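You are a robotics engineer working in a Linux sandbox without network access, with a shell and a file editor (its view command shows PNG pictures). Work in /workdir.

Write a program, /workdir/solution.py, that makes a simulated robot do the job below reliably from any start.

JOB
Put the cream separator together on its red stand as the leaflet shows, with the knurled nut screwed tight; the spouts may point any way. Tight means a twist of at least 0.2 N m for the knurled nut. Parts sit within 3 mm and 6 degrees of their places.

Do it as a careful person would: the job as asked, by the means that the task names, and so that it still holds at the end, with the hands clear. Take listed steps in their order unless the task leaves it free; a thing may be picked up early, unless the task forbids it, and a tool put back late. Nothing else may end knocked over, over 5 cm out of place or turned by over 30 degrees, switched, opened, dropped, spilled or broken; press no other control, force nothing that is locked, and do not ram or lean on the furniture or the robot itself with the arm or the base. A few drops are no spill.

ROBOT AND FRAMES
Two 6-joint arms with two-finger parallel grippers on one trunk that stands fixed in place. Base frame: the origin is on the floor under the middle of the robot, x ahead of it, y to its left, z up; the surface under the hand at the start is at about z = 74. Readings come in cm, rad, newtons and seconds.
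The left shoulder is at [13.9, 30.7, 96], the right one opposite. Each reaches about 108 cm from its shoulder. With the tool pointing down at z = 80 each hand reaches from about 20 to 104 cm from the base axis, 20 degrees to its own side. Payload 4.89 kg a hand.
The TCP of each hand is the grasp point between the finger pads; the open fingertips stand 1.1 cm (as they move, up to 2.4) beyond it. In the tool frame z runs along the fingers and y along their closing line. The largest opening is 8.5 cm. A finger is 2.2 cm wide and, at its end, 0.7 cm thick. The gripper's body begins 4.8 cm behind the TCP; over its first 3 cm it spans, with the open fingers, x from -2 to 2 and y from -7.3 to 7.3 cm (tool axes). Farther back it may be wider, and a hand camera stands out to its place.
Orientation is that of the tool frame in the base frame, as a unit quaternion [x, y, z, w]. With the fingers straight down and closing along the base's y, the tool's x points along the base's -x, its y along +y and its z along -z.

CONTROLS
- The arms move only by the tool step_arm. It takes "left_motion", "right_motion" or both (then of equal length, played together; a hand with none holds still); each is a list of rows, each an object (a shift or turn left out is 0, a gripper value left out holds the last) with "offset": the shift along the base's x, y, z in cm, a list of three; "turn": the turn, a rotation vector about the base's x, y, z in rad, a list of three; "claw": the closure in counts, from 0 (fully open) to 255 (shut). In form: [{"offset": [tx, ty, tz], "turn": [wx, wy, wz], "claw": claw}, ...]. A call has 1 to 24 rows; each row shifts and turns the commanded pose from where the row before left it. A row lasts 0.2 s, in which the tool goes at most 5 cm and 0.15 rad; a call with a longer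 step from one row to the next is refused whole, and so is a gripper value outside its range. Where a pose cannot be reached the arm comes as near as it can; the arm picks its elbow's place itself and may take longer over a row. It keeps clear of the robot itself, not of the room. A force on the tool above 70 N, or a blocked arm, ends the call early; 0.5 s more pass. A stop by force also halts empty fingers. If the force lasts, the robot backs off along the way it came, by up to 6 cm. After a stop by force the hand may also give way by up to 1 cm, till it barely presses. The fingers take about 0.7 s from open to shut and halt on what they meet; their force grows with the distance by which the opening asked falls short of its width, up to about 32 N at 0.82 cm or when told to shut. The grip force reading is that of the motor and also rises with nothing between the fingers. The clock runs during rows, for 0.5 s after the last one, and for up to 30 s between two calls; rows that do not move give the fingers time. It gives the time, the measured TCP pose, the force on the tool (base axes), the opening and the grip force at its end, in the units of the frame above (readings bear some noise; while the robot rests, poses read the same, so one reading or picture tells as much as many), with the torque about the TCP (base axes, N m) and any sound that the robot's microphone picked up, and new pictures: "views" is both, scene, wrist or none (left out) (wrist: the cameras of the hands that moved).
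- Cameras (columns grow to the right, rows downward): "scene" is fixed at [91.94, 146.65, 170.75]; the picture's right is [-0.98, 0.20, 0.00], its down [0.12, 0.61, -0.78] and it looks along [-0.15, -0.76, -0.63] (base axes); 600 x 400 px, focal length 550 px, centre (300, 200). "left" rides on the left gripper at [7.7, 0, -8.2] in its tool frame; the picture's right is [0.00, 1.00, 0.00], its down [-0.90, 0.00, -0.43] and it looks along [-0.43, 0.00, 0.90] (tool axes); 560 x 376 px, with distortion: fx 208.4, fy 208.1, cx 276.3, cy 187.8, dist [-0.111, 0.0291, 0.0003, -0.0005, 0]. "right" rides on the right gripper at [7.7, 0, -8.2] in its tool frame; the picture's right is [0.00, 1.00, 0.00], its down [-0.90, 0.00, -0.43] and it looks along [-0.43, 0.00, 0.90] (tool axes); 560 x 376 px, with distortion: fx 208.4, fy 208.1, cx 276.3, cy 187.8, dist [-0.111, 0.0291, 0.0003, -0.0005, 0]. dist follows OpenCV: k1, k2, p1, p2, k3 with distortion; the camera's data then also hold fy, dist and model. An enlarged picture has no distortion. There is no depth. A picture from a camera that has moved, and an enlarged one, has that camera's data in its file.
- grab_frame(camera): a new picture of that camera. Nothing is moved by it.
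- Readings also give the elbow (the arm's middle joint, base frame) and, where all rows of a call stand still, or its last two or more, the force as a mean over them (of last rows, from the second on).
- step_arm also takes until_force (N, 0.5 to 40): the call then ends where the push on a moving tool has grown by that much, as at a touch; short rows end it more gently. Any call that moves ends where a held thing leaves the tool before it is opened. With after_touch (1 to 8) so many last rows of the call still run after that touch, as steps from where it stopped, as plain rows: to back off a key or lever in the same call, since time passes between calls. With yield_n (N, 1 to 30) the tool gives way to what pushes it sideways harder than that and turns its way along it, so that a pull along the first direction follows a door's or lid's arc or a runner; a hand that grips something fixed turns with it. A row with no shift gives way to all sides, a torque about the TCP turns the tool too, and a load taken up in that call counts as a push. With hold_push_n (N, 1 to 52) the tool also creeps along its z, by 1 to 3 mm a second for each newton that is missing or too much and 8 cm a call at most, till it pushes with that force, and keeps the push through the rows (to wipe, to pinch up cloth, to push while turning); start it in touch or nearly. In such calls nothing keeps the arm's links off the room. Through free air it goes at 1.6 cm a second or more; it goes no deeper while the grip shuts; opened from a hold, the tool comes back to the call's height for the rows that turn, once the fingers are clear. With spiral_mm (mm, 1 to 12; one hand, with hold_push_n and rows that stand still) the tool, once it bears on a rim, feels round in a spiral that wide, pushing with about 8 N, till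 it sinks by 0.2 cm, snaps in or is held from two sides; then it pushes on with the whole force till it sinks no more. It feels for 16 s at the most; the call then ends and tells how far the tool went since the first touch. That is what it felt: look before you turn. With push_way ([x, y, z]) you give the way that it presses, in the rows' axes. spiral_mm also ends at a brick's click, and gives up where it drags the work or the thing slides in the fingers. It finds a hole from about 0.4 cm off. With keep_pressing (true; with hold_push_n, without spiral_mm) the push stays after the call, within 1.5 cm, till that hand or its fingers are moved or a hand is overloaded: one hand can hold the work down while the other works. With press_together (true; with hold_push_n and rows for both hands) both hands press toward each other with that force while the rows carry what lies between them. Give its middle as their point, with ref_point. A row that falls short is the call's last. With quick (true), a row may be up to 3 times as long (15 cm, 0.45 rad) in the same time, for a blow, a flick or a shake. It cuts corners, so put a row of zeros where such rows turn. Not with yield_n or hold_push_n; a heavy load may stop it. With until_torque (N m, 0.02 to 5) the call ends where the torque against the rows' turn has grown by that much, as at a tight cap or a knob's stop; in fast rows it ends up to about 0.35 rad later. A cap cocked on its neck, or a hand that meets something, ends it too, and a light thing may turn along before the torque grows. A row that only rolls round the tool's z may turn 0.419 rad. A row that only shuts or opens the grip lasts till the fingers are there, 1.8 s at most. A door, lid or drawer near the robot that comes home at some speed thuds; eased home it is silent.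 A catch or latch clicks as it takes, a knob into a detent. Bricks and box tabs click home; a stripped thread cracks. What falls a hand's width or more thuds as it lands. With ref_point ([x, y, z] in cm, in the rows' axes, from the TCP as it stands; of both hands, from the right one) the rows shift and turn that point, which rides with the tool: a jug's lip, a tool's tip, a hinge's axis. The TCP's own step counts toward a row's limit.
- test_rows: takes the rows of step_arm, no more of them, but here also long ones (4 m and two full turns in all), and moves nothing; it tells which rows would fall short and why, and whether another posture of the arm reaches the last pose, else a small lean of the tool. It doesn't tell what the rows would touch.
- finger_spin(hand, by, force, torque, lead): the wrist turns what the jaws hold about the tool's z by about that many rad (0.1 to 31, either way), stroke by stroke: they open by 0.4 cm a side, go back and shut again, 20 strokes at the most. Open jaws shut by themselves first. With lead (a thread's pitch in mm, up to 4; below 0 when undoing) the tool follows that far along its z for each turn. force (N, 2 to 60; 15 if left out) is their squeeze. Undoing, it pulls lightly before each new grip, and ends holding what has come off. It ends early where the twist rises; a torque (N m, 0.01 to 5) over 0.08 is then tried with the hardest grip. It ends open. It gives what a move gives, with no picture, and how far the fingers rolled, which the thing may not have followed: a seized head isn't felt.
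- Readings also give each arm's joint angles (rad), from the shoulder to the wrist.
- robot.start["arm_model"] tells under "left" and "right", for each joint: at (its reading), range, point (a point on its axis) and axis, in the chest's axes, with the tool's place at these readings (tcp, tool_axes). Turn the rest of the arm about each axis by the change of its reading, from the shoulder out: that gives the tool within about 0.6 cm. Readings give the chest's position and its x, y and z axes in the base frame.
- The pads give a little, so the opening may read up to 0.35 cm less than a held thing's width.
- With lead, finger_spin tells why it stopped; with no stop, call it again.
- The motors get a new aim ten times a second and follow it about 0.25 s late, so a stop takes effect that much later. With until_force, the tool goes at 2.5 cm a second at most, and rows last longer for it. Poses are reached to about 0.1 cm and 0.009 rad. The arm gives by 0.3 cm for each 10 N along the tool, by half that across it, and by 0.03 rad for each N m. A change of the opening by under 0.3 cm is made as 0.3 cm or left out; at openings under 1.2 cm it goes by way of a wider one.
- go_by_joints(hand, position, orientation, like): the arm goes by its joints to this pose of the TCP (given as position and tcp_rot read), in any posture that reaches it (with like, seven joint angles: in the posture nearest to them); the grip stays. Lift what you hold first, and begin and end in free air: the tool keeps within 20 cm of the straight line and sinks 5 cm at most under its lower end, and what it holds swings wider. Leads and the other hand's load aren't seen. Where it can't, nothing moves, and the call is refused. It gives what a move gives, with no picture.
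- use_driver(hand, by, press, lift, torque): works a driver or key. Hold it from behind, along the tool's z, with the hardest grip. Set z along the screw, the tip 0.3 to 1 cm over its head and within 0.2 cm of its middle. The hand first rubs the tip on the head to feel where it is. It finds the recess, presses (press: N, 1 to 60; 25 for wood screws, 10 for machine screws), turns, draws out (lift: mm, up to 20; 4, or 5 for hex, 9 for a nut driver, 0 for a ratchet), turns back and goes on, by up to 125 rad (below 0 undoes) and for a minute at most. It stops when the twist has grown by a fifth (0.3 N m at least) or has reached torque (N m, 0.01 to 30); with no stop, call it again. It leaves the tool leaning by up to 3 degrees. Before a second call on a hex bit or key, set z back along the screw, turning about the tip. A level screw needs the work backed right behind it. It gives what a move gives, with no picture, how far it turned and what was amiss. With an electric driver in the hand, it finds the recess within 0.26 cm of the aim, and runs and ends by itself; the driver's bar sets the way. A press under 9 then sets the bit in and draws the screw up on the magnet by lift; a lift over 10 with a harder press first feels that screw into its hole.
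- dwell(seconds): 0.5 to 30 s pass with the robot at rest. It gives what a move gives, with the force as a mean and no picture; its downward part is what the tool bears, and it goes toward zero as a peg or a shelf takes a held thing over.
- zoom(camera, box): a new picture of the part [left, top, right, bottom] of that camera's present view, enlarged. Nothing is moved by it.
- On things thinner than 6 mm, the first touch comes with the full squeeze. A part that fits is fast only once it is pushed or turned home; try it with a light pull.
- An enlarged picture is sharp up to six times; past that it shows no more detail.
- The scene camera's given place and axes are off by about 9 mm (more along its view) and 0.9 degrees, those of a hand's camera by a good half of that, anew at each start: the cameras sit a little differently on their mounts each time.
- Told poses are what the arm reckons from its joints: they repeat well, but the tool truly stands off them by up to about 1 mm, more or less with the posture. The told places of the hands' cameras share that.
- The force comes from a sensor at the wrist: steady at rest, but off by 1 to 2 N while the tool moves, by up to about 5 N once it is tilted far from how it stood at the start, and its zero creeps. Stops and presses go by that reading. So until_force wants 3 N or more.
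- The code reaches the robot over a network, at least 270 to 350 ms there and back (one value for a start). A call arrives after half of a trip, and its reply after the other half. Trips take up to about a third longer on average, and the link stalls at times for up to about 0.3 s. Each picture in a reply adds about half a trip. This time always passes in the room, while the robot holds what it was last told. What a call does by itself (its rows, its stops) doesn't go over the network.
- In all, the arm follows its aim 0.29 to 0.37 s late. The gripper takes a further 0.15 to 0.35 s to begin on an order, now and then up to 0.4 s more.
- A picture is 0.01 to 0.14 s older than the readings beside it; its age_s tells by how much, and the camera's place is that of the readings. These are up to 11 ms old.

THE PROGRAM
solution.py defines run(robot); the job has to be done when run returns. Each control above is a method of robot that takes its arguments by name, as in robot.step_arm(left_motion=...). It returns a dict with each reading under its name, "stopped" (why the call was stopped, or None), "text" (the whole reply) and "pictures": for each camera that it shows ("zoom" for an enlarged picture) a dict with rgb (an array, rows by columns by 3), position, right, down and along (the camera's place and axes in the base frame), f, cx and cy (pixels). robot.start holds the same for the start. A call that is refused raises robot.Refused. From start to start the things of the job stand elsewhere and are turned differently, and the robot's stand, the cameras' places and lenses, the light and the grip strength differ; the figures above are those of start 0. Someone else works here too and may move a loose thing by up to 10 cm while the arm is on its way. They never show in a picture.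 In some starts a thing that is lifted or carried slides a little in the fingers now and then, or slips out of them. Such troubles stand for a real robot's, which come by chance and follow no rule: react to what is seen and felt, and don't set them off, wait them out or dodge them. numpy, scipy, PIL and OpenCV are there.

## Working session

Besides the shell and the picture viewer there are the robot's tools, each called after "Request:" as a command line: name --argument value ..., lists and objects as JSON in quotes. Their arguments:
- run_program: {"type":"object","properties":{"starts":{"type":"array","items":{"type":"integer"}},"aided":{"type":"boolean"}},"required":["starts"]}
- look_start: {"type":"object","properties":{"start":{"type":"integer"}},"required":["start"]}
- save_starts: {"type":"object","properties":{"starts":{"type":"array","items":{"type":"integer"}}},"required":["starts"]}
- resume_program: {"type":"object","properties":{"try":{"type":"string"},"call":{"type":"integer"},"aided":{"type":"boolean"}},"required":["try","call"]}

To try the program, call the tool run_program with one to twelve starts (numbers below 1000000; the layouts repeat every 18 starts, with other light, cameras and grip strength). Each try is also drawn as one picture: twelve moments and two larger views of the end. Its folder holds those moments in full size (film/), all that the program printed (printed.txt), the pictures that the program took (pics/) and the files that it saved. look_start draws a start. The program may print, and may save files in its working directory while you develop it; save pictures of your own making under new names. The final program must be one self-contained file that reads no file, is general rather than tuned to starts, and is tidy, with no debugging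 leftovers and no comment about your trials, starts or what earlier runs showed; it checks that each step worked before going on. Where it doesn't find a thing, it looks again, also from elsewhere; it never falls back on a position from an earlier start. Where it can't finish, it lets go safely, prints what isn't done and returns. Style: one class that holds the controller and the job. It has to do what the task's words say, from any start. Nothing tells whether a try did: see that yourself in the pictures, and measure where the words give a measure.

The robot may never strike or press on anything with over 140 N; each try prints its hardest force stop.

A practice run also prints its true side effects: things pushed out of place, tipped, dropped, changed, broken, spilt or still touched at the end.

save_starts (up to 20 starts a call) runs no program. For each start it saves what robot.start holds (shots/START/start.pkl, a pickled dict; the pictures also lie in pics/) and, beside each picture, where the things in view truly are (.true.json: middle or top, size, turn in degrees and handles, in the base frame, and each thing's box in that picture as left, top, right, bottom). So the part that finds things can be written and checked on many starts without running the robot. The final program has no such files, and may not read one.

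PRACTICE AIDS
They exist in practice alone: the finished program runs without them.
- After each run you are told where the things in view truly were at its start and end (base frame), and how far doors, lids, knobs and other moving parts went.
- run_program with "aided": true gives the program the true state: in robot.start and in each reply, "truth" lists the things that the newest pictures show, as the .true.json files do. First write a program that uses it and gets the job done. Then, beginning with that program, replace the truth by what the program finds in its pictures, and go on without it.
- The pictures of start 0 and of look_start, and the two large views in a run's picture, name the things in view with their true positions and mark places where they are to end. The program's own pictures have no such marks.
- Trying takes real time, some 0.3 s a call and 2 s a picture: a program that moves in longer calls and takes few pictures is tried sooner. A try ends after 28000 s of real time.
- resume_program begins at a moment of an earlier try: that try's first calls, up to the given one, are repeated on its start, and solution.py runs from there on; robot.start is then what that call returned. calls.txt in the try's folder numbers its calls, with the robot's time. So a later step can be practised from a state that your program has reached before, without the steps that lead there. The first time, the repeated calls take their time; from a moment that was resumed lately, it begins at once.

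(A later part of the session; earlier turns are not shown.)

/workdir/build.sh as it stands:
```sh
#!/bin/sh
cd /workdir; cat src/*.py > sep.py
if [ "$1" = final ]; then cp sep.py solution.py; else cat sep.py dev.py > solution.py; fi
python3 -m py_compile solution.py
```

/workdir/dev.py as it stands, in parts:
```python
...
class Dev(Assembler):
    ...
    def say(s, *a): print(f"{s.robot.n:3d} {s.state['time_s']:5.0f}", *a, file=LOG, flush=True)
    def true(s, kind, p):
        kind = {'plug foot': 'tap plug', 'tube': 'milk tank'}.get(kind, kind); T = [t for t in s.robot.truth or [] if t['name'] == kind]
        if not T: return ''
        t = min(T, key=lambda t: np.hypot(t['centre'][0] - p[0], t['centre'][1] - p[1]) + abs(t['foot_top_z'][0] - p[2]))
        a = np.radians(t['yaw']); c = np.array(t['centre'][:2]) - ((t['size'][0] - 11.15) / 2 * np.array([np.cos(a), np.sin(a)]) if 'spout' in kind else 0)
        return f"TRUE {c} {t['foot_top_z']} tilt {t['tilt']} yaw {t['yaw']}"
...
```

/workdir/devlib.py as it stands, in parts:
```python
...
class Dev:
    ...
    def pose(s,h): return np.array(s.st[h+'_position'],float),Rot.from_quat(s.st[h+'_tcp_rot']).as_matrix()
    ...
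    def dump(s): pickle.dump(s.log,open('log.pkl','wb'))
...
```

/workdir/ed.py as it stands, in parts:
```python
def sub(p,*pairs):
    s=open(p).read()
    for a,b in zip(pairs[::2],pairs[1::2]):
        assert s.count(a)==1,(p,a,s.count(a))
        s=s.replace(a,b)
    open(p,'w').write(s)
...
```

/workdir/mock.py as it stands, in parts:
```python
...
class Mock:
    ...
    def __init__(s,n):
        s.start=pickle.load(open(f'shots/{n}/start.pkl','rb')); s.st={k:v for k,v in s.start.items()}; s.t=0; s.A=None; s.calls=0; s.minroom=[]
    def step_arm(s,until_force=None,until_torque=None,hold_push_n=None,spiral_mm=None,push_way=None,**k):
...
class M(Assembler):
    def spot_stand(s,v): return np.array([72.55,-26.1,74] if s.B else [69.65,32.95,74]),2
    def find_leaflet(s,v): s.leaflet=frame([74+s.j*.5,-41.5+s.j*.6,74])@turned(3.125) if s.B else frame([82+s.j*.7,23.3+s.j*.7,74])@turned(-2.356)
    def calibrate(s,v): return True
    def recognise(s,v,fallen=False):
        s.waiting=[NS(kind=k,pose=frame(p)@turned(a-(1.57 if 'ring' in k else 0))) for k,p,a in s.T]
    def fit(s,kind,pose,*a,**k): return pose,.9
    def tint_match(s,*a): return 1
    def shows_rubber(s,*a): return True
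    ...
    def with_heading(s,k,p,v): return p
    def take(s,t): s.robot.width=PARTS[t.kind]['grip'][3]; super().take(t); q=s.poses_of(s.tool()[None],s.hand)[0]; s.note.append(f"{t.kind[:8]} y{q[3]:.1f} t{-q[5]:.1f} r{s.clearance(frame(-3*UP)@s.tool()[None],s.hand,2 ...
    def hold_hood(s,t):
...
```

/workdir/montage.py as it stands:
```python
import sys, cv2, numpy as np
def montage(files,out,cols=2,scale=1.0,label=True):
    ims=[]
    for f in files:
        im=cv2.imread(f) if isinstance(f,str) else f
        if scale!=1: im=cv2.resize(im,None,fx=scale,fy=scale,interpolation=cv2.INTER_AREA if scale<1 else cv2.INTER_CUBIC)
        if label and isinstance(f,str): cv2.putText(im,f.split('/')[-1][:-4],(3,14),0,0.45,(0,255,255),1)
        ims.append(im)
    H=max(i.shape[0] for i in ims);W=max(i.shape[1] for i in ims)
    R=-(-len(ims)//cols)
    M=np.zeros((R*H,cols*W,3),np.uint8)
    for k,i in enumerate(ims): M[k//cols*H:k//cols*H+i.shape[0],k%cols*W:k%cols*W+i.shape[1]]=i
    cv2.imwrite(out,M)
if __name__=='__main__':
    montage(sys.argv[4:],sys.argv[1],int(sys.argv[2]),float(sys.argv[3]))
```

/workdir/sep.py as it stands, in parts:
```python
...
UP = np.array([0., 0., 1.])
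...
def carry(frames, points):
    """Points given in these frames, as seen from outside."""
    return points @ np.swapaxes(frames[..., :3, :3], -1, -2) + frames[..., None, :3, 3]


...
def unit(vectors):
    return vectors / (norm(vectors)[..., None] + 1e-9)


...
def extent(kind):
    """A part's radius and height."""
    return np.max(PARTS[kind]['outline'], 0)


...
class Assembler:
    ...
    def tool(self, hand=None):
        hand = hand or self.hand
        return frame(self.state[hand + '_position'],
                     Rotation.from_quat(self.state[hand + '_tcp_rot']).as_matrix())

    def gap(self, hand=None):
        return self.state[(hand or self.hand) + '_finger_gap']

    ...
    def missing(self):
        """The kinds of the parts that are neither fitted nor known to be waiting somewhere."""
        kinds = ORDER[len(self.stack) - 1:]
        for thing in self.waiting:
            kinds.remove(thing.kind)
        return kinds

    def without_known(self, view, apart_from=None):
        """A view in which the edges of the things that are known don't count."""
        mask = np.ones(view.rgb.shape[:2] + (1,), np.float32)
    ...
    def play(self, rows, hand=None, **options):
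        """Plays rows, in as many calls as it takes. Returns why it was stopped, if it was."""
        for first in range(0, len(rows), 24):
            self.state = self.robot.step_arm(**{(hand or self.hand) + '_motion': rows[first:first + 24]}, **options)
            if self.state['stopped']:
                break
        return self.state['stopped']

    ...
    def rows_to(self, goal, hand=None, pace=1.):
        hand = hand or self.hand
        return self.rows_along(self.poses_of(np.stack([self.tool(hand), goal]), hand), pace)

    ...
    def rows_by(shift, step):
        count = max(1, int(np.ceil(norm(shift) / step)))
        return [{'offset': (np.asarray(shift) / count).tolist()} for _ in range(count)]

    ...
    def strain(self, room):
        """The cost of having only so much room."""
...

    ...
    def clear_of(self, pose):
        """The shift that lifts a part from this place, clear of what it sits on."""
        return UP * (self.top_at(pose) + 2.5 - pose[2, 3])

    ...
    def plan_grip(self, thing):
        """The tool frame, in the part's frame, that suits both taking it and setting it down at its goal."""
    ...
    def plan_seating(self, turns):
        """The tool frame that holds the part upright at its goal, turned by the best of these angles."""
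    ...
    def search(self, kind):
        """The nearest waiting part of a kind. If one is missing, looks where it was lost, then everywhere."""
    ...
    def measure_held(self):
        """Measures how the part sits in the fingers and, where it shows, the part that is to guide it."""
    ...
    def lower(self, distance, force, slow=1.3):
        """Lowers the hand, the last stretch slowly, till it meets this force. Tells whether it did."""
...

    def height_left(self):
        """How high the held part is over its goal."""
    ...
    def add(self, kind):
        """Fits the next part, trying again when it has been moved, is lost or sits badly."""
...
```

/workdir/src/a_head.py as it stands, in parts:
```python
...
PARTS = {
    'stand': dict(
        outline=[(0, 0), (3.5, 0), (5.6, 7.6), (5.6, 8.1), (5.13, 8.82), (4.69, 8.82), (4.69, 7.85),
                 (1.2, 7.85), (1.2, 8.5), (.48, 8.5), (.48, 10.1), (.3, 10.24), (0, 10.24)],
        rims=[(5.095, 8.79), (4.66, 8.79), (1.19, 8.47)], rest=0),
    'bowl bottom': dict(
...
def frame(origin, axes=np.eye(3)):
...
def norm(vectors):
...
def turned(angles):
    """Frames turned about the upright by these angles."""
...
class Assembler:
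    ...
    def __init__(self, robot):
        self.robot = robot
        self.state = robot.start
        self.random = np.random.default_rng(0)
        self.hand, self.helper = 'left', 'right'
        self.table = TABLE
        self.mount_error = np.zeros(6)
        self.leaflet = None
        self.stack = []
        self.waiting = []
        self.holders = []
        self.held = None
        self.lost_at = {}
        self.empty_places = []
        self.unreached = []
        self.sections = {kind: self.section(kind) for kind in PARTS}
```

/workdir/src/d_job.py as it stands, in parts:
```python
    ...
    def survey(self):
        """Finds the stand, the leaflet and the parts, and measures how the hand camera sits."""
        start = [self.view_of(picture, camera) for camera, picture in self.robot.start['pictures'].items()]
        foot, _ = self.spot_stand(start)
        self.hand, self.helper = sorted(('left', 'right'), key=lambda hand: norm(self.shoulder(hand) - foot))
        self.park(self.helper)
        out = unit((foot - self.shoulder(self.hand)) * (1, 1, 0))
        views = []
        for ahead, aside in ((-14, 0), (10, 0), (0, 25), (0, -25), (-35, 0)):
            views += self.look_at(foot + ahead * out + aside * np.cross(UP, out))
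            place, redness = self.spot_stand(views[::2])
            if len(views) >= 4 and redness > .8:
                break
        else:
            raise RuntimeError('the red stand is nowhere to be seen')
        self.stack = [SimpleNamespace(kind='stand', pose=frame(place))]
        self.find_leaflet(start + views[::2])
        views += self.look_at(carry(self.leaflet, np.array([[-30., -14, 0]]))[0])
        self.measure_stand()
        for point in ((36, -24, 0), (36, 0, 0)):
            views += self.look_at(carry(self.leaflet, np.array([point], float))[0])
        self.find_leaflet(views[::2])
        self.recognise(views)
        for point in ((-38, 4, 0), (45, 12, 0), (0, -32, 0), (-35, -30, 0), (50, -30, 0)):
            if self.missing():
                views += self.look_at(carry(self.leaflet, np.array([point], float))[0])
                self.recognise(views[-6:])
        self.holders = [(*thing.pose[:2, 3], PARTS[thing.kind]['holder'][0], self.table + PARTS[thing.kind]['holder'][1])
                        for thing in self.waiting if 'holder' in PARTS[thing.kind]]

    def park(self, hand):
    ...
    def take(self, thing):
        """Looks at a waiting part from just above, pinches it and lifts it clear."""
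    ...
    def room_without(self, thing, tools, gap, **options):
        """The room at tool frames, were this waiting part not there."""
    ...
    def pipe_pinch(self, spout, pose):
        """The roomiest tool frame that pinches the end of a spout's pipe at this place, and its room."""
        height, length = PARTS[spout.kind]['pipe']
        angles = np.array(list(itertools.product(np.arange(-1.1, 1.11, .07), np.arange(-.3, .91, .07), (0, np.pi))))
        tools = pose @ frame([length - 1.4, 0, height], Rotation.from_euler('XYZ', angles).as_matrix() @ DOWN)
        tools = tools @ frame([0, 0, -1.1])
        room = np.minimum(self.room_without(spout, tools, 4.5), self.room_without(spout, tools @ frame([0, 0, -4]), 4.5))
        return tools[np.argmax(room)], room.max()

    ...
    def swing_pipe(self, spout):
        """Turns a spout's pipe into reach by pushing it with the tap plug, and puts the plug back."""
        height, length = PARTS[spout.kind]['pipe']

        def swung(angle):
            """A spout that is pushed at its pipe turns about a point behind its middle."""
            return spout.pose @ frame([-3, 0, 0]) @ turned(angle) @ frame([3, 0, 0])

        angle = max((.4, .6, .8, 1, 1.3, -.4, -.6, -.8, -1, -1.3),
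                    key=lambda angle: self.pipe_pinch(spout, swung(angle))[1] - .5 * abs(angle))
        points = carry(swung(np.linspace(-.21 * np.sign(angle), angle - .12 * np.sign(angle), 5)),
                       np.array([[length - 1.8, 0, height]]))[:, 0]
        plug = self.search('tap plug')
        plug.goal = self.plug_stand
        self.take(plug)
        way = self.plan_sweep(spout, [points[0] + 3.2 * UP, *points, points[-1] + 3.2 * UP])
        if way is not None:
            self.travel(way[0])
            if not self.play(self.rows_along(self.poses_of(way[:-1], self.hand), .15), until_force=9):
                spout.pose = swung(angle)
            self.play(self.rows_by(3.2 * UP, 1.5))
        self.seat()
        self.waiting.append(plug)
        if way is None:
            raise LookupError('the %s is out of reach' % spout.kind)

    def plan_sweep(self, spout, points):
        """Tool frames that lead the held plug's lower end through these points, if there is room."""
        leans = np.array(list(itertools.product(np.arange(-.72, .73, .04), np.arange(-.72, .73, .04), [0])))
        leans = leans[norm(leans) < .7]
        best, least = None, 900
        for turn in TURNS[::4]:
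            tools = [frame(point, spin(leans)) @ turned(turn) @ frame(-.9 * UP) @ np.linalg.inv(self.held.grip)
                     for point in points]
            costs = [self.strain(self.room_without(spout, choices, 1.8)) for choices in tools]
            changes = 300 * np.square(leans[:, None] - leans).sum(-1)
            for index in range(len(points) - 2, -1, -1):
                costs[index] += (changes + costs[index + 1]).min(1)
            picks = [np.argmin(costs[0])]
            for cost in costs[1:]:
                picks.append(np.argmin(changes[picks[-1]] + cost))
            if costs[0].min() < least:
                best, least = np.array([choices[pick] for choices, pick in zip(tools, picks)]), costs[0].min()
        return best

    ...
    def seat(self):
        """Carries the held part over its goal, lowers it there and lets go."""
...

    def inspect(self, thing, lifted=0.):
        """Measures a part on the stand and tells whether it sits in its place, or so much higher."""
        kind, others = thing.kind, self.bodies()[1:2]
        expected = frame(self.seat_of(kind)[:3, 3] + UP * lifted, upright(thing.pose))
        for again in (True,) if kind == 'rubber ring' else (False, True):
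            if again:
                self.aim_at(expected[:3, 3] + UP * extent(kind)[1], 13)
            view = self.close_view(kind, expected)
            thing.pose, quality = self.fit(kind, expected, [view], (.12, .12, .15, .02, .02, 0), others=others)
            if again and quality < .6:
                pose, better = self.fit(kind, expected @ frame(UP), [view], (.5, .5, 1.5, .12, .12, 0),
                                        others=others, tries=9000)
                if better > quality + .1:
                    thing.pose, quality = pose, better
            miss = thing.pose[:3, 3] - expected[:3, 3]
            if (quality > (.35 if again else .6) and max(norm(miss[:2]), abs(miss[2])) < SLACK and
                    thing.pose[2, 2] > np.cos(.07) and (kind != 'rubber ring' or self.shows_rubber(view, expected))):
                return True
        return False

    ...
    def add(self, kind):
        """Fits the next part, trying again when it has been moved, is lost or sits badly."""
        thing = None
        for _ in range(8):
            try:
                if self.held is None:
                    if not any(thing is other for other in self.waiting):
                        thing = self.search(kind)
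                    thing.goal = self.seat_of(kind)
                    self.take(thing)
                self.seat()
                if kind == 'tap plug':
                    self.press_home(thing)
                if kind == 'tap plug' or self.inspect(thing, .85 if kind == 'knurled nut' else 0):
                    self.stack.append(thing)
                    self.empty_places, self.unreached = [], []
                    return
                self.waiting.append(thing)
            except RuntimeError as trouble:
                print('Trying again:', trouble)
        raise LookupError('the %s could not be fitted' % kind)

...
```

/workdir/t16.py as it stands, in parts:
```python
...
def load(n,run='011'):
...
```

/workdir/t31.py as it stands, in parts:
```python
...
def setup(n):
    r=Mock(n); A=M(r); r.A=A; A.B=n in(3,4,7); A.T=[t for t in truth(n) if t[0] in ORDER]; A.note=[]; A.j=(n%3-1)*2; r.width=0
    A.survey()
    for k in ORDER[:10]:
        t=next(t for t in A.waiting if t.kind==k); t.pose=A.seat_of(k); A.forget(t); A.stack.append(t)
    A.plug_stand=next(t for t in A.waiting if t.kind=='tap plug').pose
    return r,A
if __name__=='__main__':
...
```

```bash
cd /workdir && python3 - <<'E'
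from ed import *
sub('mock.py',"    def find_leaflet(s,v): s.leaflet=",
"""    LF={2:(80.9,23.35,-133.8),3:(72.65,-42.7,179.6),4:(74.5,-40,176.5),5:(81.5,23.25,-131.7),6:(83.35,27.1,-135.2),7:(74.1,-41.35,179.3),0:(83.6,24.55,-136.3),10:(82.7,26.8,-130.5),11:(80.4,26.55,-137.4),14:(81.46,24,-137.5),8:(82.2,23.8,-133.5),9:(79,25.3,-133.2)}
    def find_leaflet(s,v):
        if s.robot.n in s.LF: x,y,a=s.LF[s.robot.n]; s.leaflet=frame([x,y,74])@turned(np.radians(a)); return
        s.leaflet=""",
"        s.start=pickle.load(open(f'shots/{n}/start.pkl','rb'));","        s.n=n; s.start=pickle.load(open(f'shots/{n}/start.pkl','rb'));",
"""    def recognise(s,v,fallen=False):
        s.waiting=[NS(kind=k,pose=frame(p)@turned(a-(1.57 if 'ring' in k else 0))) for k,p,a in s.T]
""","""    def recognise(s,v,fallen=False):
        if not hasattr(s,'all'): s.all=[NS(kind=k,pose=frame(p)@turned(a-(1.57 if 'ring' in k else 0))) for k,p,a in s.T]
        s.waiting=[t for t in s.all if not any(t is u for u in s.stack)]
""",
"    def take(s,t): s.robot.width=PARTS[t.kind]['grip'][3]; super().take(t);","    def plan_grip(s,t): s.robot.width=PARTS[t.kind]['grip'][3]; return super().plan_grip(t)\n    def take(s,t): super().take(t);")
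sub('t31.py',"    A.plug_stand=next(t for t in A.waiting if t.kind=='tap plug').pose\n","")
sub('src/a_head.py',"        self.holders = []\n","        self.holders = []\n        self.homes = {}\n")
sub('src/d_job.py',
"""        self.holders = [(*thing.pose[:2, 3], PARTS[thing.kind]['holder'][0], self.table + PARTS[thing.kind]['holder'][1])
                        for thing in self.waiting if 'holder' in PARTS[thing.kind]]
""",
"""        for thing in self.waiting:
            self.homes[thing.kind] = thing.pose
            if 'holder' in PARTS[thing.kind]:
                radius, height = PARTS[thing.kind]['holder']
                self.holders.append((*thing.pose[:2, 3], radius, self.table + height))
""",
"        plug.goal = self.plug_stand\n","        plug.goal = self.homes.get(plug.kind, plug.pose)\n",
"""        self.seat()
        self.waiting.append(plug)
        if way is None:
""","""        self.put_back()
        if way is None:
""",
"""                if self.held is None:
                    if not any""","""                if self.held and self.held is not thing:
                    self.put_back()
                if self.held is None:
                    if not any""",
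"""    def inspect(self, thing, lifted=0.):""",
"""    def put_back(self):
        \"\"\"Sets the held part down at its goal, where it goes on waiting.\"\"\"
        thing = self.held
        self.seat()
        self.waiting.append(thing)

    def inspect(self, thing, lifted=0.):""",
"tools = tools @ frame([0, 0, -1.1])","tools = tools @ frame([0, 0, -1.5])",
"""        leans = np.array(list(itertools.product(np.arange(-.72, .73, .04), np.arange(-.72, .73, .04), [0])))
        leans = leans[norm(leans) < .7]
""","""        leans = np.array(list(itertools.product(np.arange(-20, 21) * .05, np.arange(-20, 21) * .05, [0])))
        leans = leans[norm(leans) < 1]
""",
"costs = [self.strain(self.room_without(spout, choices, 1.8)) for choices in tools]",
"costs = [self.strain(self.room_without(spout, choices, 1.8)) + 200 * np.maximum(norm(leans) - .7, 0)\n                     for choices in tools]")
E
(python3 t31.py 'skim milk spout' move 0 2 10 > tmp/o1.txt 2>&1 &  python3 t31.py 'skim milk spout' move 3 4 7 > tmp/o2.txt 2>&1; wait); cat tmp/o1.txt tmp/o2.txt | cut -c1-230
```

```text
Still running in the background as job /tmp/bash_jobs.1000/e522849f5097 (pid 9845).
```

```bash
cd /workdir && cat tmp/o1.txt tmp/o2.txt | cut -c1-230
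```

```text
0 0 [119.  45.] -140 ok   3s DRAG r1.8 t[ 0.67 -0.4  -0.63] [119.2  44.5]->[107.1  51.5] |skim mil y-2.2 t-0.6 r6.0 
0 1 [116.  48.] -140 ok   3s DRAG r3.2 t[ 0.47 -0.05 -0.88] [116.  48.]->[113.   53.2] wa|skim mil y3.1 t-0.8 r6.0 
0 2 [108.  55.] -140 ok   0s skim mil y-2.2 t-0.6 r4.4 
0 3 [105.  51.] -140 ok   0s skim mil y-1.9 t-0.4 r6.3 
0 4 [104.  43.] -140 ok   1s skim mil y-1.9 t-0.4 r4.4 
0 5 [105.  43.] -140 ok   1s skim mil y-2.2 t-0.4 r4.4 
0 7 [117.  39.] -140 ok   10s tap plug y-0.1 t-0.0 r9.9|sweep r[ 0.7  0.4  1.9  3.4  6.2  8.1 10.4] t[[0.5, -0.41], |SWING ->163|DRAG r4.0 t[ 0.43 -0.15 -0.89] [116.8  41.4]->[111.8  50.1] |skim mil y2.6 t-0.8 r7.3 
2 0 [118.  43.] -116 ok   9s tap plug y-0.0 t-0.0 r9.6|sweep r[2.5 1.4 3.  4.1 6.1 6.5 9.5] t[[0.63, -0.27], [0.63,|SWING ->-173|DRAG r4.2 t[ 0.39  0.03 -0.92] [116.2  45.8]->[111.   48.8] |skim mil y2.7 t-0.6 r6.2 
2 1 [120.  48.] -116 ok   10s tap plug y-0.0 t-0.0 r9.6|sweep r[ 3.4  2.5  3.6  5.3  7.5  8.2 11. ] t[[0.72, -0.09],|SWING ->-162|DRAG r4.2 t[ 0.49  0.14 -0.86] [118.2  50.3]->[110.2  50.3] |skim mil y-2.6 t-0.6 r6.9 
2 2 [110.  52.] -116 ok   0s skim mil y-2.5 t-0.6 r5.7 
2 3 [109.  50.] -116 ok   0s skim mil y-2.3 t-0.6 r7.4 
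2 4 [105.  46.] -116 ok   1s skim mil y-2.0 t-0.4 r5.9 
2 6 [114.  39.] -116 ok   1s skim mil y0.3 t0.8 r1.5 
2 7 [115.  37.] -116 ok   8s tap plug y-0.0 t-0.0 r9.6|sweep r[1.6 0.5 1.4 2.3 4.3 8.1 9. ] t[[0.54, -0.49], [0.53,|SWING ->170|skim mil y2.4 t-0.9 r1.5 
10 0 [122.  47.] -123 ok   9s tap plug y-0.1 t-0.0 r9.5|sweep r[1.1 0.6 2.2 3.5 5.1 5.1 7.6] t[[0.74, -0.26], [0.77,|SWING ->-169|DRAG r2.4 t[ 0.63  0.05 -0.77] [120.5  49.4]->[114.7  47.8] |skim mil y2.8 t-0.9 r1.2 
10 1 [120.  54.] -123 ok   10s tap plug y-0.1 t-0.0 r9.5|sweep r[4.1 2.8 3.8 5.  5.5 4.7 7. ] t[[0.68, -0.05], [0.68,|SWING ->-146|DRAG r1.4 t[ 0.66  0.24 -0.71] [119.5  55. ]->[111.7  52.9] |skim mil y3.0 t-0.8 r2.1 
10 2 [114.  57.] -123 ok   3s DRAG r1.4 t[ 0.54  0.11 -0.83] [114.5  56.9]->[110.2  52.7] |skim mil y3.1 t-0.8 r2.8 
10 3 [108.  53.] -123 ok   7s skim mil y3.1 t-0.6 r3.0 
10 4 [107.  51.] -123 ok   8s skim mil y3.1 t-0.6 r1.4 
10 6 [114.  45.] -123 ok   2s skim mil y-2.7 t-0.9 r1.4 
10 7 [120.  43.] -123 FAIL the skim milk spout is out of reach 5s tap plug y-0.1 t-0.0 r9.5 
3 0 [118. -52.] 176 FAIL the skim milk spout could not be fitted 267s tap plug y0.1 t-0.0 r11.1|sweep r[2.3 1.3 2.6 3.8 3.7 4.9 6.5] t[[0.37, -0.47], [0.37,|SWING ->153|tap plug y-0.0 t-0.0 r11.0|sweep r[6.3 5.6 5.4 5.7 4.5 3.3 4.
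3 1 [119. -44.] 176 ok   13s tap plug y0.1 t-0.0 r11.1|sweep r[6.5 4.9 6.1 7.4 7.3 6.  7.7] t[[0.46, -0.42], [0.46,|SWING ->153|DRAG r1.4 t[ 0.65 -0.34 -0.68] [118.8 -43. ]->[113.  -44.5] |DRAG r3.8 t[ 0.34 -0.33 -0.88] [113.  -4 
3 2 [113. -45.] 176 ok   2s DRAG r2.9 t[ 0.29 -0.48 -0.83] [112.9 -45.4]->[108.6 -41.2] |skim mil y2.3 t-0.6 r2.8 
3 3 [109. -44.] 176 ok   2s DRAG r3.2 t[ 0.09 -0.37 -0.93] [108.9 -44.5]->[107.4 -38.7] |skim mil y2.3 t-0.6 r4.8 
3 4 [106. -52.] 176 ok   11s tap plug y-0.7 t-0.0 r10.5|sweep r[1.3 1.4 2.2 4.8 7.5 7.2 9.4] t[[0.05, -0.6], [0.0, -|SWING ->119|DRAG r4.1 t[ 0.29 -0.56 -0.78] [107.7 -49.2]->[104.7 -44.1] |skim mil y2.6 t-0.6 r3.7 
3 5 [111. -56.] 176 ok   10s tap plug y0.1 t-0.0 r11.1|sweep r[2.8 2.4 3.2 4.4 5.9 7.8 8.8] t[[0.14, -0.6], [0.14, |SWING ->130|DRAG r2.7 t[ 0.39 -0.63 -0.67] [111.6 -53.4]->[106.6 -44.8] |skim mil y2.0 t-0.6 r3.2 
```

```bash
cd /workdir && cat > t32.py <<'E'
from t11 import *
import glob,re
rows=[]
for d in sorted(glob.glob('runs/0[12]*_start*')):
    if not os.path.exists(d+'/fits.pkl') or int(d[5:8])<12: continue
    n=int(d.split('start')[1]); L=open(d+'/log.txt').read().split('\n'); sts=sorted(glob.glob(d+'/state*'))
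    F=pickle.load(open(d+'/fits.pkl','rb'))
    for i,f in enumerate(F):
        if f['kind'] in('skim milk spout','cream spout','float chamber','milk tank') and f['axes'] is not None and len(f['views'])==1:
            l=[l for l in L if l.split()[:1]==[str(f['n'])] and 'fit '+f['kind'] in l and 'TRUE' in l]
            if not l: continue
            m=re.search(r'TRUE \[\s*(\S+)\s+(\S+?)\s*\] \[(\S+), (\S+)\] tilt (\d+)',l[0]); t=np.array(m.groups(),float)
            ins=[l for l in L if 'inspect '+f['kind'] in l and int(l.split()[0])>f['n']]
            rows.append((d,n,os.path.basename(sts[0]),f,t,ins[0].split('inspect')[1] if ins else ''))
pickle.dump(rows,open('tmp/held.pkl','wb'))
for kind in('skim milk spout','cream spout','float chamber','milk tank'):
    print(kind); E=[]
    for d,n,st,f,t,ins in rows:
        if f['kind']!=kind: continue
        h=extent(kind)[1]/2; mid=carry(f['P'],UP[None]*h)[0]; pri=carry(f['pose'],UP[None]*h)[0]
        rad=unit((f['axes'][:3,3]-mid)*(1,1,0))[:2]; tan=np.array([-rad[1],rad[0]])
        e=[(mid[:2]-t[:2])@rad,(mid[:2]-t[:2])@tan,(pri[:2]-t[:2])@rad,(pri[:2]-t[:2])@tan,mid[2]-(t[2]+t[3])/2,pri[2]-(t[2]+t[3])/2,f['gap'],f['q'],np.degrees(np.arccos(f['P'][2,2])),t[4]]
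        E.append(e)
        if kind in('cream spout','float chamber') and (abs(e[0])>.12 or f['gap']<.66) or 'False' in ins: print('  ',d[5:],np.array(e),ins[-32:])
    E=np.array(E); print('  n',len(E),'fit rad,tan | prior rad,tan | z fit,prior | gap q tilt truetilt\n  mean',E.mean(0),'\n  sd  ',E.std(0))
E
python3 t32.py
```

```text
skim milk spout
  n 32 fit rad,tan | prior rad,tan | z fit,prior | gap q tilt truetilt
  mean [-0.02  0.02  0.36  0.   -0.01 -0.85  0.65  0.88  8.61  9.19] 
  sd   [0.08 0.09 0.13 0.1  0.26 0.33 0.04 0.05 2.42 2.58]
cream spout
   012_start3 [-0.21 -0.05 -0.11 -0.04  0.04 -0.11  0.68  0.79  1.71  2.  ] ut True miss [-0.06 -0.03  0.12]
   012_start4 [ 0.02  0.12 -0.04  0.04  0.15 -0.12  0.61  0.86  2.51  2.  ] spout True miss [0.02 0.01 0.22]
   012_start8 [-0.06  0.09 -0.06  0.01 -0.01 -0.23  0.64  0.86  2.25  2.  ] ut True miss [ 0.11  0.01 -0.  ]
   013_start22 [ 0.09 -0.02 -0.03  0.03  0.08 -0.16  0.64  0.86  1.97  2.  ] spout True miss [0.   0.03 0.18]
   013_start25 [ 0.09 -0.06 -0.08 -0.05  0.08 -0.17  0.64  0.79  2.23  3.  ] ut True miss [ 0.02 -0.05  0.13]
   013_start33 [-0.14 -0.03 -0.11  0.06  0.01 -0.18  0.68  0.82  1.54  1.  ] spout True miss [0.04 0.04 0.15]
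   014_start10 [-0.12  0.07 -0.09  0.06 -0.07 -0.29  0.65  0.87  2.36  2.  ] ut True miss [-0.02  0.04 -0.06]
   021_start27 [ 0.13 -0.1   0.14  0.04 -0.04 -0.18  0.75  0.84  1.78  2.  ] ut True miss [ 0.02 -0.05 -0.09]
   021_start44 [ 0.07  0.12 -0.01  0.03 -0.03 -0.28  0.61  0.83  2.78  2.  ] ut True miss [ 0.06 -0.13 -0.06]
   021_start46 [ 0.02  0.22 -0.12  0.07 -0.06 -0.2   0.59  0.9   2.2   2.  ] ut True miss [-0.01  0.04 -0.11]
   022_start9 [-0.13  0.05 -0.08  0.03 -0.01 -0.22  0.59  0.83  2.48  2.  ] t False miss [ 0.35 -0.62  0.13]
  n 37 fit rad,tan | prior rad,tan | z fit,prior | gap q tilt truetilt
  mean [-0.   -0.01 -0.04  0.    0.01 -0.17  0.71  0.85  1.86  1.81] 
  sd   [0.08 0.09 0.07 0.05 0.07 0.06 0.06 0.03 0.57 0.51]
float chamber
   012_start11 [ 0.02  0.09  0.06 -0.   -0.06 -0.22  0.59  0.89  1.42  2.  ] er True miss [ 0.07  0.12 -0.12]
   012_start3 [ 0.11  0.1   0.05  0.02  0.03 -0.18  0.6   0.89  1.79  2.  ] er True miss [ 0.07 -0.01  0.06]
   012_start8 [-0.14  0.05 -0.08 -0.05 -0.06 -0.11  0.67  0.86  2.54  3.  ] er True miss [ 0.01 -0.1  -0.12]
   012_start9 [ 0.01 -0.06 -0.08  0.02 -0.01 -0.16  0.59  0.86  1.89  2.  ] er True miss [ 0.05 -0.09 -0.07]
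   013_start20 [-0.17 -0.07 -0.07  0.02 -0.03 -0.18  0.78  0.83  2.62  2.  ] er True miss [ 0.03 -0.02  0.01]
   013_start22 [-0.1  -0.01  0.06 -0.04 -0.1  -0.29  0.64  0.91  2.08  2.  ] amber True miss [0.09 0.1  0.01]
   013_start23 [-0.14 -0.12 -0.1   0.01 -0.12 -0.17  0.76  0.9   1.29  2.  ] er True miss [ 0.02  0.04 -0.05]
   013_start24 [-0.13  0.03 -0.04 -0.03 -0.02 -0.24  0.76  0.88  2.36  3.  ] er True miss [-0.03 -0.03 -0.01]
   013_start25 [-0.15  0.08 -0.02 -0.02  0.03 -0.24  0.76  0.87  2.5   3.  ] er True miss [-0.03 -0.01  0.09]
   013_start32 [-0.14 -0.   -0.11  0.01 -0.04 -0.28  0.59  0.87  2.15  2.  ] r False miss [ 0.02 -0.45 -0.03]
   013_start32 [-0.01 -0.04 -0.04 -0.02 -0.08 -0.41  0.63  0.87  2.83  3.  ] er True miss [ 0.   -0.03 -0.04]
   013_start33 [ 0.05 -0.12  0.03  0.02 -0.04 -0.3   0.65  0.91  2.71  3.  ] amber True miss [0.08 0.01 0.03]
   014_start10 [-0.07 -0.13 -0.09  0.   -0.17 -0.26  0.65  0.88  2.03  2.  ] er True miss [ 0.   -0.08 -0.12]
   021_start37 [-0.15 -0.18 -0.08  0.02 -0.15 -0.22  0.76  0.86  1.91  2.  ] er True miss [-0.01 -0.04 -0.13]
   021_start42 [-0.17  0.07  0.03 -0.15 -0.18 -0.24  0.75  0.89  1.8   2.  ] er True miss [ 0.01 -0.08 -0.14]
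   021_start44 [-0.11 -0.07 -0.04  0.14 -0.11 -0.22  0.61  0.87  2.2   2.  ] er True miss [ 0.04  0.02 -0.13]
   021_start45 [-0.15 -0.05 -0.13  0.11 -0.1  -0.29  0.78  0.91  2.1   2.  ] er True miss [-0.02 -0.02 -0.1 ]
   022_start11 [-0.18 -0.   -0.15  0.05 -0.13 -0.21  0.78  0.89  1.14  2.  ] er True miss [ 0.04  0.02 -0.08]
  n 36 fit rad,tan | prior rad,tan | z fit,prior | gap q tilt truetilt
  mean [-0.06 -0.03 -0.02  0.   -0.09 -0.24  0.71  0.88  2.02  2.14] 
  sd   [0.07 0.11 0.06 0.05 0.07 0.07 0.07 0.02 0.5  0.58]
milk tank
  n 34 fit rad,tan | prior rad,tan | z fit,prior | gap q tilt truetilt
  mean [-0.1  -0.02 -0.32 -0.01 -0.    0.14  0.42  0.86  0.81  0.47] 
  sd   [0.08 0.11 0.07 0.41 0.07 0.12 0.1  0.04 0.59 0.65]
```

```bash
cd /workdir && cat tmp/o2.txt | cut -c1-130; R=runs/022_start9; python3 montage.py tmp/a.png 2 1 $R/f066_creamspou.png $R/f070_creamspou.png $R/f072_creamspou.png $R/f075_creamspou.png; grep -n "chamber" runs/013_start32/log.txt | cut -c1-200 | sed -n 2,30p
```

```text
3 0 [118. -52.] 176 FAIL the skim milk spout could not be fitted 267s tap plug y0.1 t-0.0 r11.1|sweep r[2.3 1.3 2.6 3.8 3.7 4.9 6.
3 1 [119. -44.] 176 ok   13s tap plug y0.1 t-0.0 r11.1|sweep r[6.5 4.9 6.1 7.4 7.3 6.  7.7] t[[0.46, -0.42], [0.46,|SWING ->153|DR
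3 2 [113. -45.] 176 ok   2s DRAG r2.9 t[ 0.29 -0.48 -0.83] [112.9 -45.4]->[108.6 -41.2] |skim mil y2.3 t-0.6 r2.8 
3 3 [109. -44.] 176 ok   2s DRAG r3.2 t[ 0.09 -0.37 -0.93] [108.9 -44.5]->[107.4 -38.7] |skim mil y2.3 t-0.6 r4.8 
3 4 [106. -52.] 176 ok   11s tap plug y-0.7 t-0.0 r10.5|sweep r[1.3 1.4 2.2 4.8 7.5 7.2 9.4] t[[0.05, -0.6], [0.0, -|SWING ->119|D
3 5 [111. -56.] 176 ok   10s tap plug y0.1 t-0.0 r11.1|sweep r[2.8 2.4 3.2 4.4 5.9 7.8 8.8] t[[0.14, -0.6], [0.14, |SWING ->130|DR
3 6 [112. -57.] 176 FAIL the skim milk spout could not be fitted 288s tap plug y0.1 t-0.0 r11.1|sweep r[2.3 0.5 2.3 3.6 4.7 6.4 6.
3 7 [120. -57.] 176 FAIL the skim milk spout is out of reach 7s tap plug y0.1 t-0.0 r11.1 
4 0 [121. -50.] -162 FAIL the skim milk spout is out of reach 7s tap plug y0.2 t-0.0 r8.6 
159:220   536   grip float chamber [78.9  50.91 79.27  0.26 -0.   -0.  ]
160:222   539    fit float chamber q0.90 [77.42 56.02 73.96] d [-0.11 -0.   -0.02] tilt [-0. -0.] TRUE [77.4 55.9] [74.0, 78.7] tilt 0 yaw -124.0
163:226   548 PRINT Trying again: the fingers did not close on the float chamber
164:226   548   grip float chamber [76.05 61.14 79.24  0.26 -0.   -0.  ]
165:228   550    fit float chamber q0.18 [77.9  58.76 73.96] d [ 0.48  2.74 -0.  ] tilt [ 0. -0.] TRUE [77.9 61.1] [74.0, 78.7] tilt 0 yaw -124.0
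166:228   550 PRINT Trying again: the float chamber is not where it was
168:231   553   grip float chamber [77.91 55.86 79.27  0.    0.   -0.  ]
169:233   556    fit float chamber q0.89 [77.86 61.21 73.98] d [-0.05  0.05 -0.01] tilt [ 0. -0.] TRUE [77.9 61.1] [74.0, 78.7] tilt 0 yaw -124.0
172:239   570    fit float chamber q0.87 [69.6  33.13 94.49] d [-0.01  0.12  0.24] tilt [ 2.1 -0.1] TRUE [69.6 32.9] [94.2, 99.5] tilt 2 yaw -124.0
175:244   579    fit float chamber q0.89 [69.77 32.57 91.02] d [ 0.09 -0.41  0.03] tilt [ 0.2 -0.6] TRUE [69.7 32.4] [91.0, 96.0] tilt 1 yaw -126.0
176:246   582    fit float chamber q0.96 [69.71 32.52 90.96] d [ 0.02 -0.45 -0.03] tilt [ 0.8 -0.4] TRUE [69.7 32.4] [91.0, 96.0] tilt 1 yaw -126.0
177:246   582   inspect float chamber False miss [ 0.02 -0.45 -0.03]
178:246   582   grip float chamber [69.67 37.75 96.3   0.    0.01 -0.01]
179:248   584    fit float chamber q0.88 [69.72 32.42 90.97] d [ 0.01 -0.1   0.02] tilt [ 0.8 -0.4] TRUE [69.7 32.4] [91.0, 96.0] tilt 1 yaw -126.0
182:254   594    fit float chamber q0.87 [69.73 32.88 94.7 ] d [ 0.01 -0.07  0.33] tilt [-2.8  0.3] TRUE [69.7 33. ] [94.4, 99.8] tilt 3 yaw -125.0
185:259   602    fit float chamber q0.89 [69.69 32.95 90.95] d [ 0.   -0.03 -0.04] tilt [ 0.3 -0.7] TRUE [69.7 32.9] [91.1, 95.8] tilt 0 yaw -126.0
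186:259   602   inspect float chamber True miss [ 0.   -0.03 -0.04]
```

View /workdir/tmp/a.png

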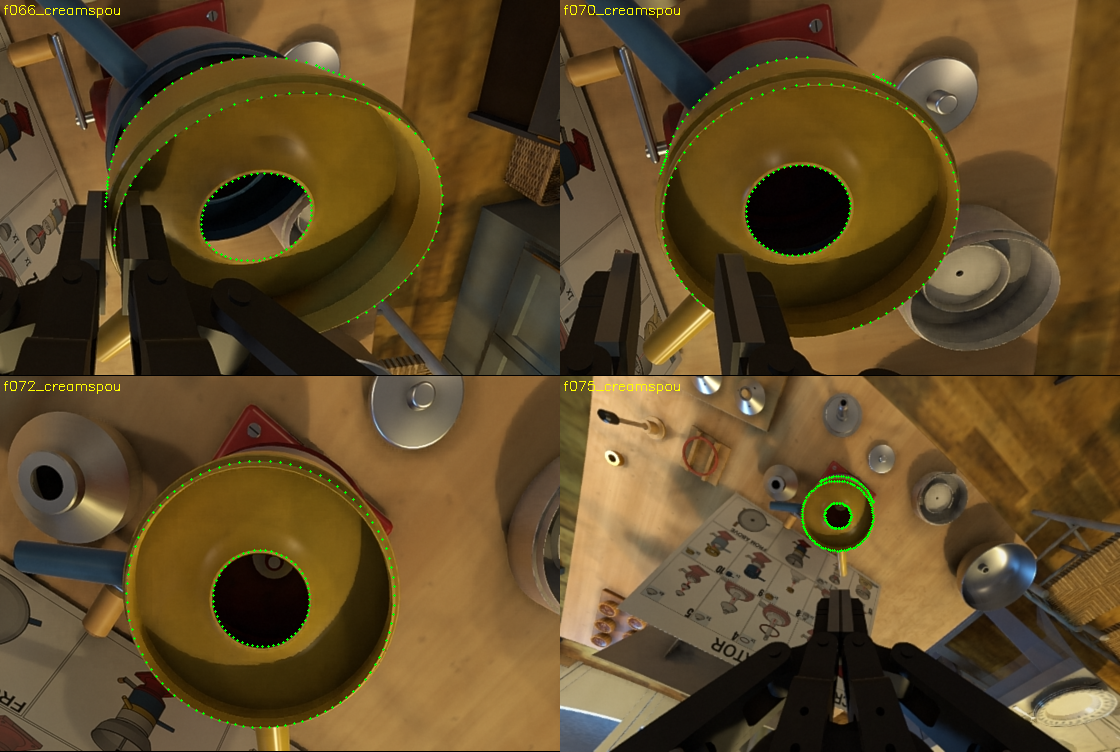

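```bash
cd /workdir && kill -- -$(cat /tmp/bash_jobs.1000/e522849f5097/pid)
cat > plan.py <<'E'
RESUME = None
SLACKS = {}
def tweak(which, d):
    d.only = ['skim milk spout', 'cream spout', 'float chamber', 'milk tank']
    plain = d.set_down; done = set()
    def probe():
        t = d.held; k = t.kind
        if k in done or extent(k)[0] < 5: return plain()
        done.add(k); over = d.clear_of(t.goal)
        mid = (d.tool() @ t.grip)[:3, 3]; rad = unit(((d.tool() @ t.pinch)[:3, 3] - mid) * (1, 1, 0)); tan = np.cross(UP, rad)
        offs = [(0, 0), (.1, 0), (-.1, 0), (.2, 0), (-.2, 0), (0, .2), (0, -.2), (.3, 0), (-.3, 0)] if k != 'skim milk spout' else [(0, 0), (.2, 0), (-.2, 0)]
        for r, s in offs:
            goal = frame(1.5 * UP + r * rad + s * tan) @ d.plan_seating(np.zeros(1))
            d.play(d.rows_to(goal, pace=.4)); d.play(d.rows_to(goal, pace=.4))
            F0 = np.array(d.state[d.hand + '_wrist_force']); T0 = np.array(d.state[d.hand + '_torque']); grip = t.grip
            d.quiet = True
            hit = d.lower(d.height_left() - PARTS[k]['drop'], 5); left = d.height_left()
            F = np.array(d.state[d.hand + '_wrist_force']) - F0; T = np.array(d.state[d.hand + '_torque']) - T0
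            d.measure_held(); P = d.tool() @ t.grip; d.quiet = False
            d.say('PROBE', k[:9], r, s, 'hit', hit, 'left %.2f' % left, 'F', np.array([F @ rad, F @ tan, F[2]]), 'T', np.array([T @ rad, T @ tan]), 'off', np.array([(P - t.goal)[:3, 3] @ v for v in (rad, tan, UP)]),
                  'tilt', np.degrees([P[:3, 2] @ rad, P[:3, 2] @ tan]).round(1), 'gap', d.gap(), d.true(k, P[:3, 3])[5:])
            d.play(d.rows_by(UP * (1.5 - d.height_left()), 1)); d.quiet = True; d.measure_held(); d.quiet = False
        goal = frame(over) @ d.plan_seating(np.zeros(1)); d.play(d.rows_to(goal, pace=.4)); d.measure_held()
        goal = frame(over) @ d.plan_seating(np.zeros(1)); d.play(d.rows_to(goal, pace=.4)); d.play(d.rows_to(goal, pace=.4))
        return plain()
    d.set_down = probe
E
./build.sh
```

```text
(no output)
```

Request:
run_program --starts '[9,11,14,5]' --aided true

```text
start 9: the program ran to its end; ended at 434 s after 282 calls; force stops 0; side effects: none; picture: runs/023_start9/film.png
truly, at the start (base frame, cm): bowl bottom middle [53.8, 35.5, 78.6], turned -150.0 degrees; rubber ring middle [56.3, 5.5, 76.1], turned -132.0 degrees; skimming disc middle [41.3, 23.8, 77.5], turned -124.0 degrees; skimming disc middle [36.5, 16.8, 77.5], turned -124.0 degrees; skimming disc middle [31.7, 9.8, 77.5], turned -124.0 degrees; skimming disc middle [48.3, 19.0, 77.5], turned -124.0 degrees; skimming disc middle [43.5, 12.0, 77.5], turned -124.0 degrees; necked disc middle [38.7, 5.0, 78.2], turned -124.0 degrees; bowl hood middle [64.4, 21.4, 77.6], turned -156.0 degrees; skim milk spout middle [110.2, 41.7, 77.5], turned -104.0 degrees; cream spout middle [85.1, 46.6, 75.6], turned 46.0 degrees; float chamber middle [72.2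, 54.1, 76.3], turned -132.0 degrees; float middle [62.8, 42.4, 75.4], turned -111.0 degrees; milk tank middle [91.4, 67.2, 77.9], turned -131.0 degrees; tap plug middle [49.0, -3.2, 79.5], turned -155.0 degrees; knurled nut middle [52.7, -15.1, 74.6], turned -169.0 degrees
truly, at the end (base frame, cm): bowl bottom middle [53.8, 35.5, 78.6], turned -150.0 degrees; rubber ring middle [56.3, 5.5, 76.1], turned -132.0 degrees; skimming disc middle [41.3, 23.8, 77.5], turned -124.0 degrees; skimming disc middle [36.5, 16.8, 77.5], turned -124.0 degrees; skimming disc middle [31.7, 9.8, 77.5], turned -124.0 degrees; skimming disc middle [48.3, 19.0, 77.5], turned -124.0 degrees; skimming disc middle [43.5, 12.0, 77.5], turned -124.0 degrees; necked disc middle [38.7, 5.0, 78.2], turned -124.0 degrees; bowl hood middle [64.4, 21.4, 77.6], turned -156.0 degrees; skim milk spout middle [69.0, 30.1, 85.6], turned -103.0 degrees; cream spout middle [70.8, 35.0, 90.1], turned 60.0 degrees; float chamber middle [69.6, 32.8, 93.4], turned -147.0 degrees; float middle [62.8, 42.4, 75.4], turned -111.0 degrees; milk tank middle [69.6, 32.9, 99.0], turned -129.0 degrees; tap plug middle [49.0, -3.2, 79.5], turned -155.0 degrees; knurled nut middle [52.7, -15.1, 74.6], turned -169.0 degrees
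The separator is put together.

start 11: the program ran to its end; ended at 452 s after 282 calls; force stops 0; side effects: none; picture: runs/023_start11/film.png
truly, at the start (base frame, cm): bowl bottom middle [53.8, 33.5, 78.6], turned -121.0 degrees; rubber ring middle [61.0, 3.6, 76.1], turned -156.0 degrees; skimming disc middle [45.1, 23.1, 77.5], turned -132.0 degrees; skimming disc middle [39.4, 16.8, 77.5], turned -132.0 degrees; skimming disc middle [33.7, 10.4, 77.5], turned -132.0 degrees; skimming disc middle [51.4, 17.4, 77.5], turned -132.0 degrees; skimming disc middle [45.7, 11.1, 77.5], turned -132.0 degrees; necked disc middle [40.0, 4.7, 78.2], turned -132.0 degrees; bowl hood middle [62.5, 22.5, 77.6], turned -111.0 degrees; skim milk spout middle [107.1, 44.5, 77.5], turned -139.0 degrees; cream spout middle [87.6, 45.2, 75.6], turned 45.0 degrees; float chamber middle [73.9, 53.9, 76.3], turned -123.0 degrees; float middle [63.8, 43.6, 75.4], turned -116.0 degrees; milk tank middle [93.3, 64.4, 77.9], turned -135.0 degrees; tap plug middle [50.8, -5.8, 79.5], turned -173.0 degrees; knurled nut middle [42.6, -9.0, 74.6], turned -139.0 degrees
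truly, at the end (base frame, cm): bowl bottom middle [53.8, 33.5, 78.6], turned -121.0 degrees; rubber ring middle [61.0, 3.6, 76.1], turned -156.0 degrees; skimming disc middle [45.1, 23.1, 77.5], turned -132.0 degrees; skimming disc middle [39.4, 16.8, 77.5], turned -132.0 degrees; skimming disc middle [33.7, 10.4, 77.5], turned -132.0 degrees; skimming disc middle [51.4, 17.4, 77.5], turned -132.0 degrees; skimming disc middle [45.7, 11.1, 77.5], turned -132.0 degrees; necked disc middle [40.0, 4.7, 78.2], turned -132.0 degrees; bowl hood middle [62.5, 22.5, 77.6], turned -111.0 degrees; skim milk spout middle [68.0, 30.4, 85.6], turned -124.0 degrees; cream spout middle [71.3, 34.7, 90.1], turned 47.0 degrees; float chamber middle [69.7, 33.0, 93.4], turned -109.0 degrees; float middle [63.8, 43.6, 75.4], turned -116.0 degrees; milk tank middle [69.7, 33.1, 99.0], turned -129.0 degrees; tap plug middle [50.8, -5.8, 79.5], turned -173.0 degrees; knurled nut middle [42.6, -9.0, 74.6], turned -139.0 degrees
The separator is put together.

start 14: the program ran to its end; ended at 427 s after 282 calls; force stops 0; side effects: none; picture: runs/023_start14/film.png
truly, at the start (base frame, cm): bowl bottom middle [57.6, 36.3, 78.6], turned -111.0 degrees; rubber ring middle [58.4, 6.0, 76.1], turned -131.0 degrees; skimming disc middle [42.1, 22.5, 77.5], turned -131.0 degrees; skimming disc middle [36.5, 16.0, 77.5], turned -131.0 degrees; skimming disc middle [31.0, 9.6, 77.5], turned -131.0 degrees; skimming disc middle [48.5, 16.9, 77.5], turned -131.0 degrees; skimming disc middle [42.9, 10.5, 77.5], turned -131.0 degrees; necked disc middle [37.4, 4.0, 78.2], turned -131.0 degrees; bowl hood middle [61.8, 20.3, 77.6], turned -151.0 degrees; skim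 milk spout middle [110.1, 42.4, 77.5], turned -153.0 degrees; cream spout middle [85.3, 42.8, 75.6], turned 43.0 degrees; float chamber middle [77.4, 55.9, 76.3], turned -124.0 degrees; float middle [66.3, 45.2, 75.4], turned -114.0 degrees; milk tank middle [93.2, 66.1, 77.9], turned -133.0 degrees; tap plug middle [59.2, -7.2, 79.5], turned -140.0 degrees; knurled nut middle [43.2, -7.6, 74.6], turned -124.0 degrees
truly, at the end (base frame, cm): bowl bottom middle [57.6, 36.3, 78.6], turned -111.0 degrees; rubber ring middle [58.4, 6.0, 76.1], turned -131.0 degrees; skimming disc middle [42.1, 22.5, 77.5], turned -131.0 degrees; skimming disc middle [36.5, 16.0, 77.5], turned -131.0 degrees; skimming disc middle [31.0, 9.6, 77.5], turned -131.0 degrees; skimming disc middle [48.5, 16.9, 77.5], turned -131.0 degrees; skimming disc middle [42.9, 10.5, 77.5], turned -131.0 degrees; necked disc middle [37.4, 4.0, 78.2], turned -131.0 degrees; bowl hood middle [61.8, 20.3, 77.6], turned -151.0 degrees; skim milk spout middle [67.0, 31.5, 85.6], turned -154.0 degrees; cream spout middle [70.9, 34.9, 90.1], turned 57.0 degrees; float chamber middle [69.6, 32.7, 93.4], turned -124.0 degrees; float middle [66.3, 45.2, 75.4], turned -114.0 degrees; milk tank middle [69.6, 32.8, 99.0], turned -129.0 degrees; tap plug middle [59.2, -7.2, 79.5], turned -140.0 degrees; knurled nut middle [43.2, -7.6, 74.6], turned -124.0 degrees
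The separator is put together.

start 5: the program ran to its end; ended at 435 s after 281 calls; force stops 0; side effects: none; picture: runs/023_start5/film.png
truly, at the start (base frame, cm): bowl bottom middle [52.8, 32.1, 78.6], turned -108.0 degrees; rubber ring middle [60.4, 2.0, 76.1], turned -130.0 degrees; skimming disc middle [41.7, 21.2, 77.5], turned -131.0 degrees; skimming disc middle [36.1, 14.8, 77.5], turned -131.0 degrees; skimming disc middle [30.6, 8.3, 77.5], turned -131.0 degrees; skimming disc middle [48.1, 15.7, 77.5], turned -131.0 degrees; skimming disc middle [42.6, 9.2, 77.5], turned -131.0 degrees; necked disc middle [37.0, 2.8, 78.2], turned -131.0 degrees; bowl hood middle [64.0, 22.3, 77.6], turned -141.0 degrees; skim milk spout middle [106.4, 53.1, 77.5], turned -136.0 degrees; cream spout middle [84.7, 40.0, 75.6], turned 49.0 degrees; float chamber middle [77.2, 55.5, 76.3], turned -139.0 degrees; float middle [57.5, 42.8, 75.4], turned -118.0 degrees; milk tank middle [92.3, 66.1, 77.9], turned -133.0 degrees; tap plug middle [50.3, -3.6, 79.5], turned -104.0 degrees; knurled nut middle [61.5, -14.5, 74.6], turned -141.0 degrees
truly, at the end (base frame, cm): bowl bottom middle [52.8, 32.1, 78.6], turned -108.0 degrees; rubber ring middle [60.4, 2.0, 76.1], turned -130.0 degrees; skimming disc middle [41.7, 21.2, 77.5], turned -131.0 degrees; skimming disc middle [36.1, 14.8, 77.5], turned -131.0 degrees; skimming disc middle [30.6, 8.3, 77.5], turned -131.0 degrees; skimming disc middle [48.1, 15.7, 77.5], turned -131.0 degrees; skimming disc middle [42.6, 9.2, 77.5], turned -131.0 degrees; necked disc middle [37.0, 2.8, 78.2], turned -131.0 degrees; bowl hood middle [64.0, 22.3, 77.6], turned -141.0 degrees; skim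 milk spout middle [68.0, 30.5, 85.6], turned -123.0 degrees; cream spout middle [71.2, 34.8, 90.1], turned 52.0 degrees; float chamber middle [69.6, 32.8, 93.4], turned -124.0 degrees; float middle [57.5, 42.8, 75.4], turned -118.0 degrees; milk tank middle [69.6, 32.8, 99.0], turned -128.0 degrees; tap plug middle [50.3, -3.6, 79.5], turned -104.0 degrees; knurled nut middle [61.5, -14.5, 74.6], turned -141.0 degrees
The separator is put together.
```

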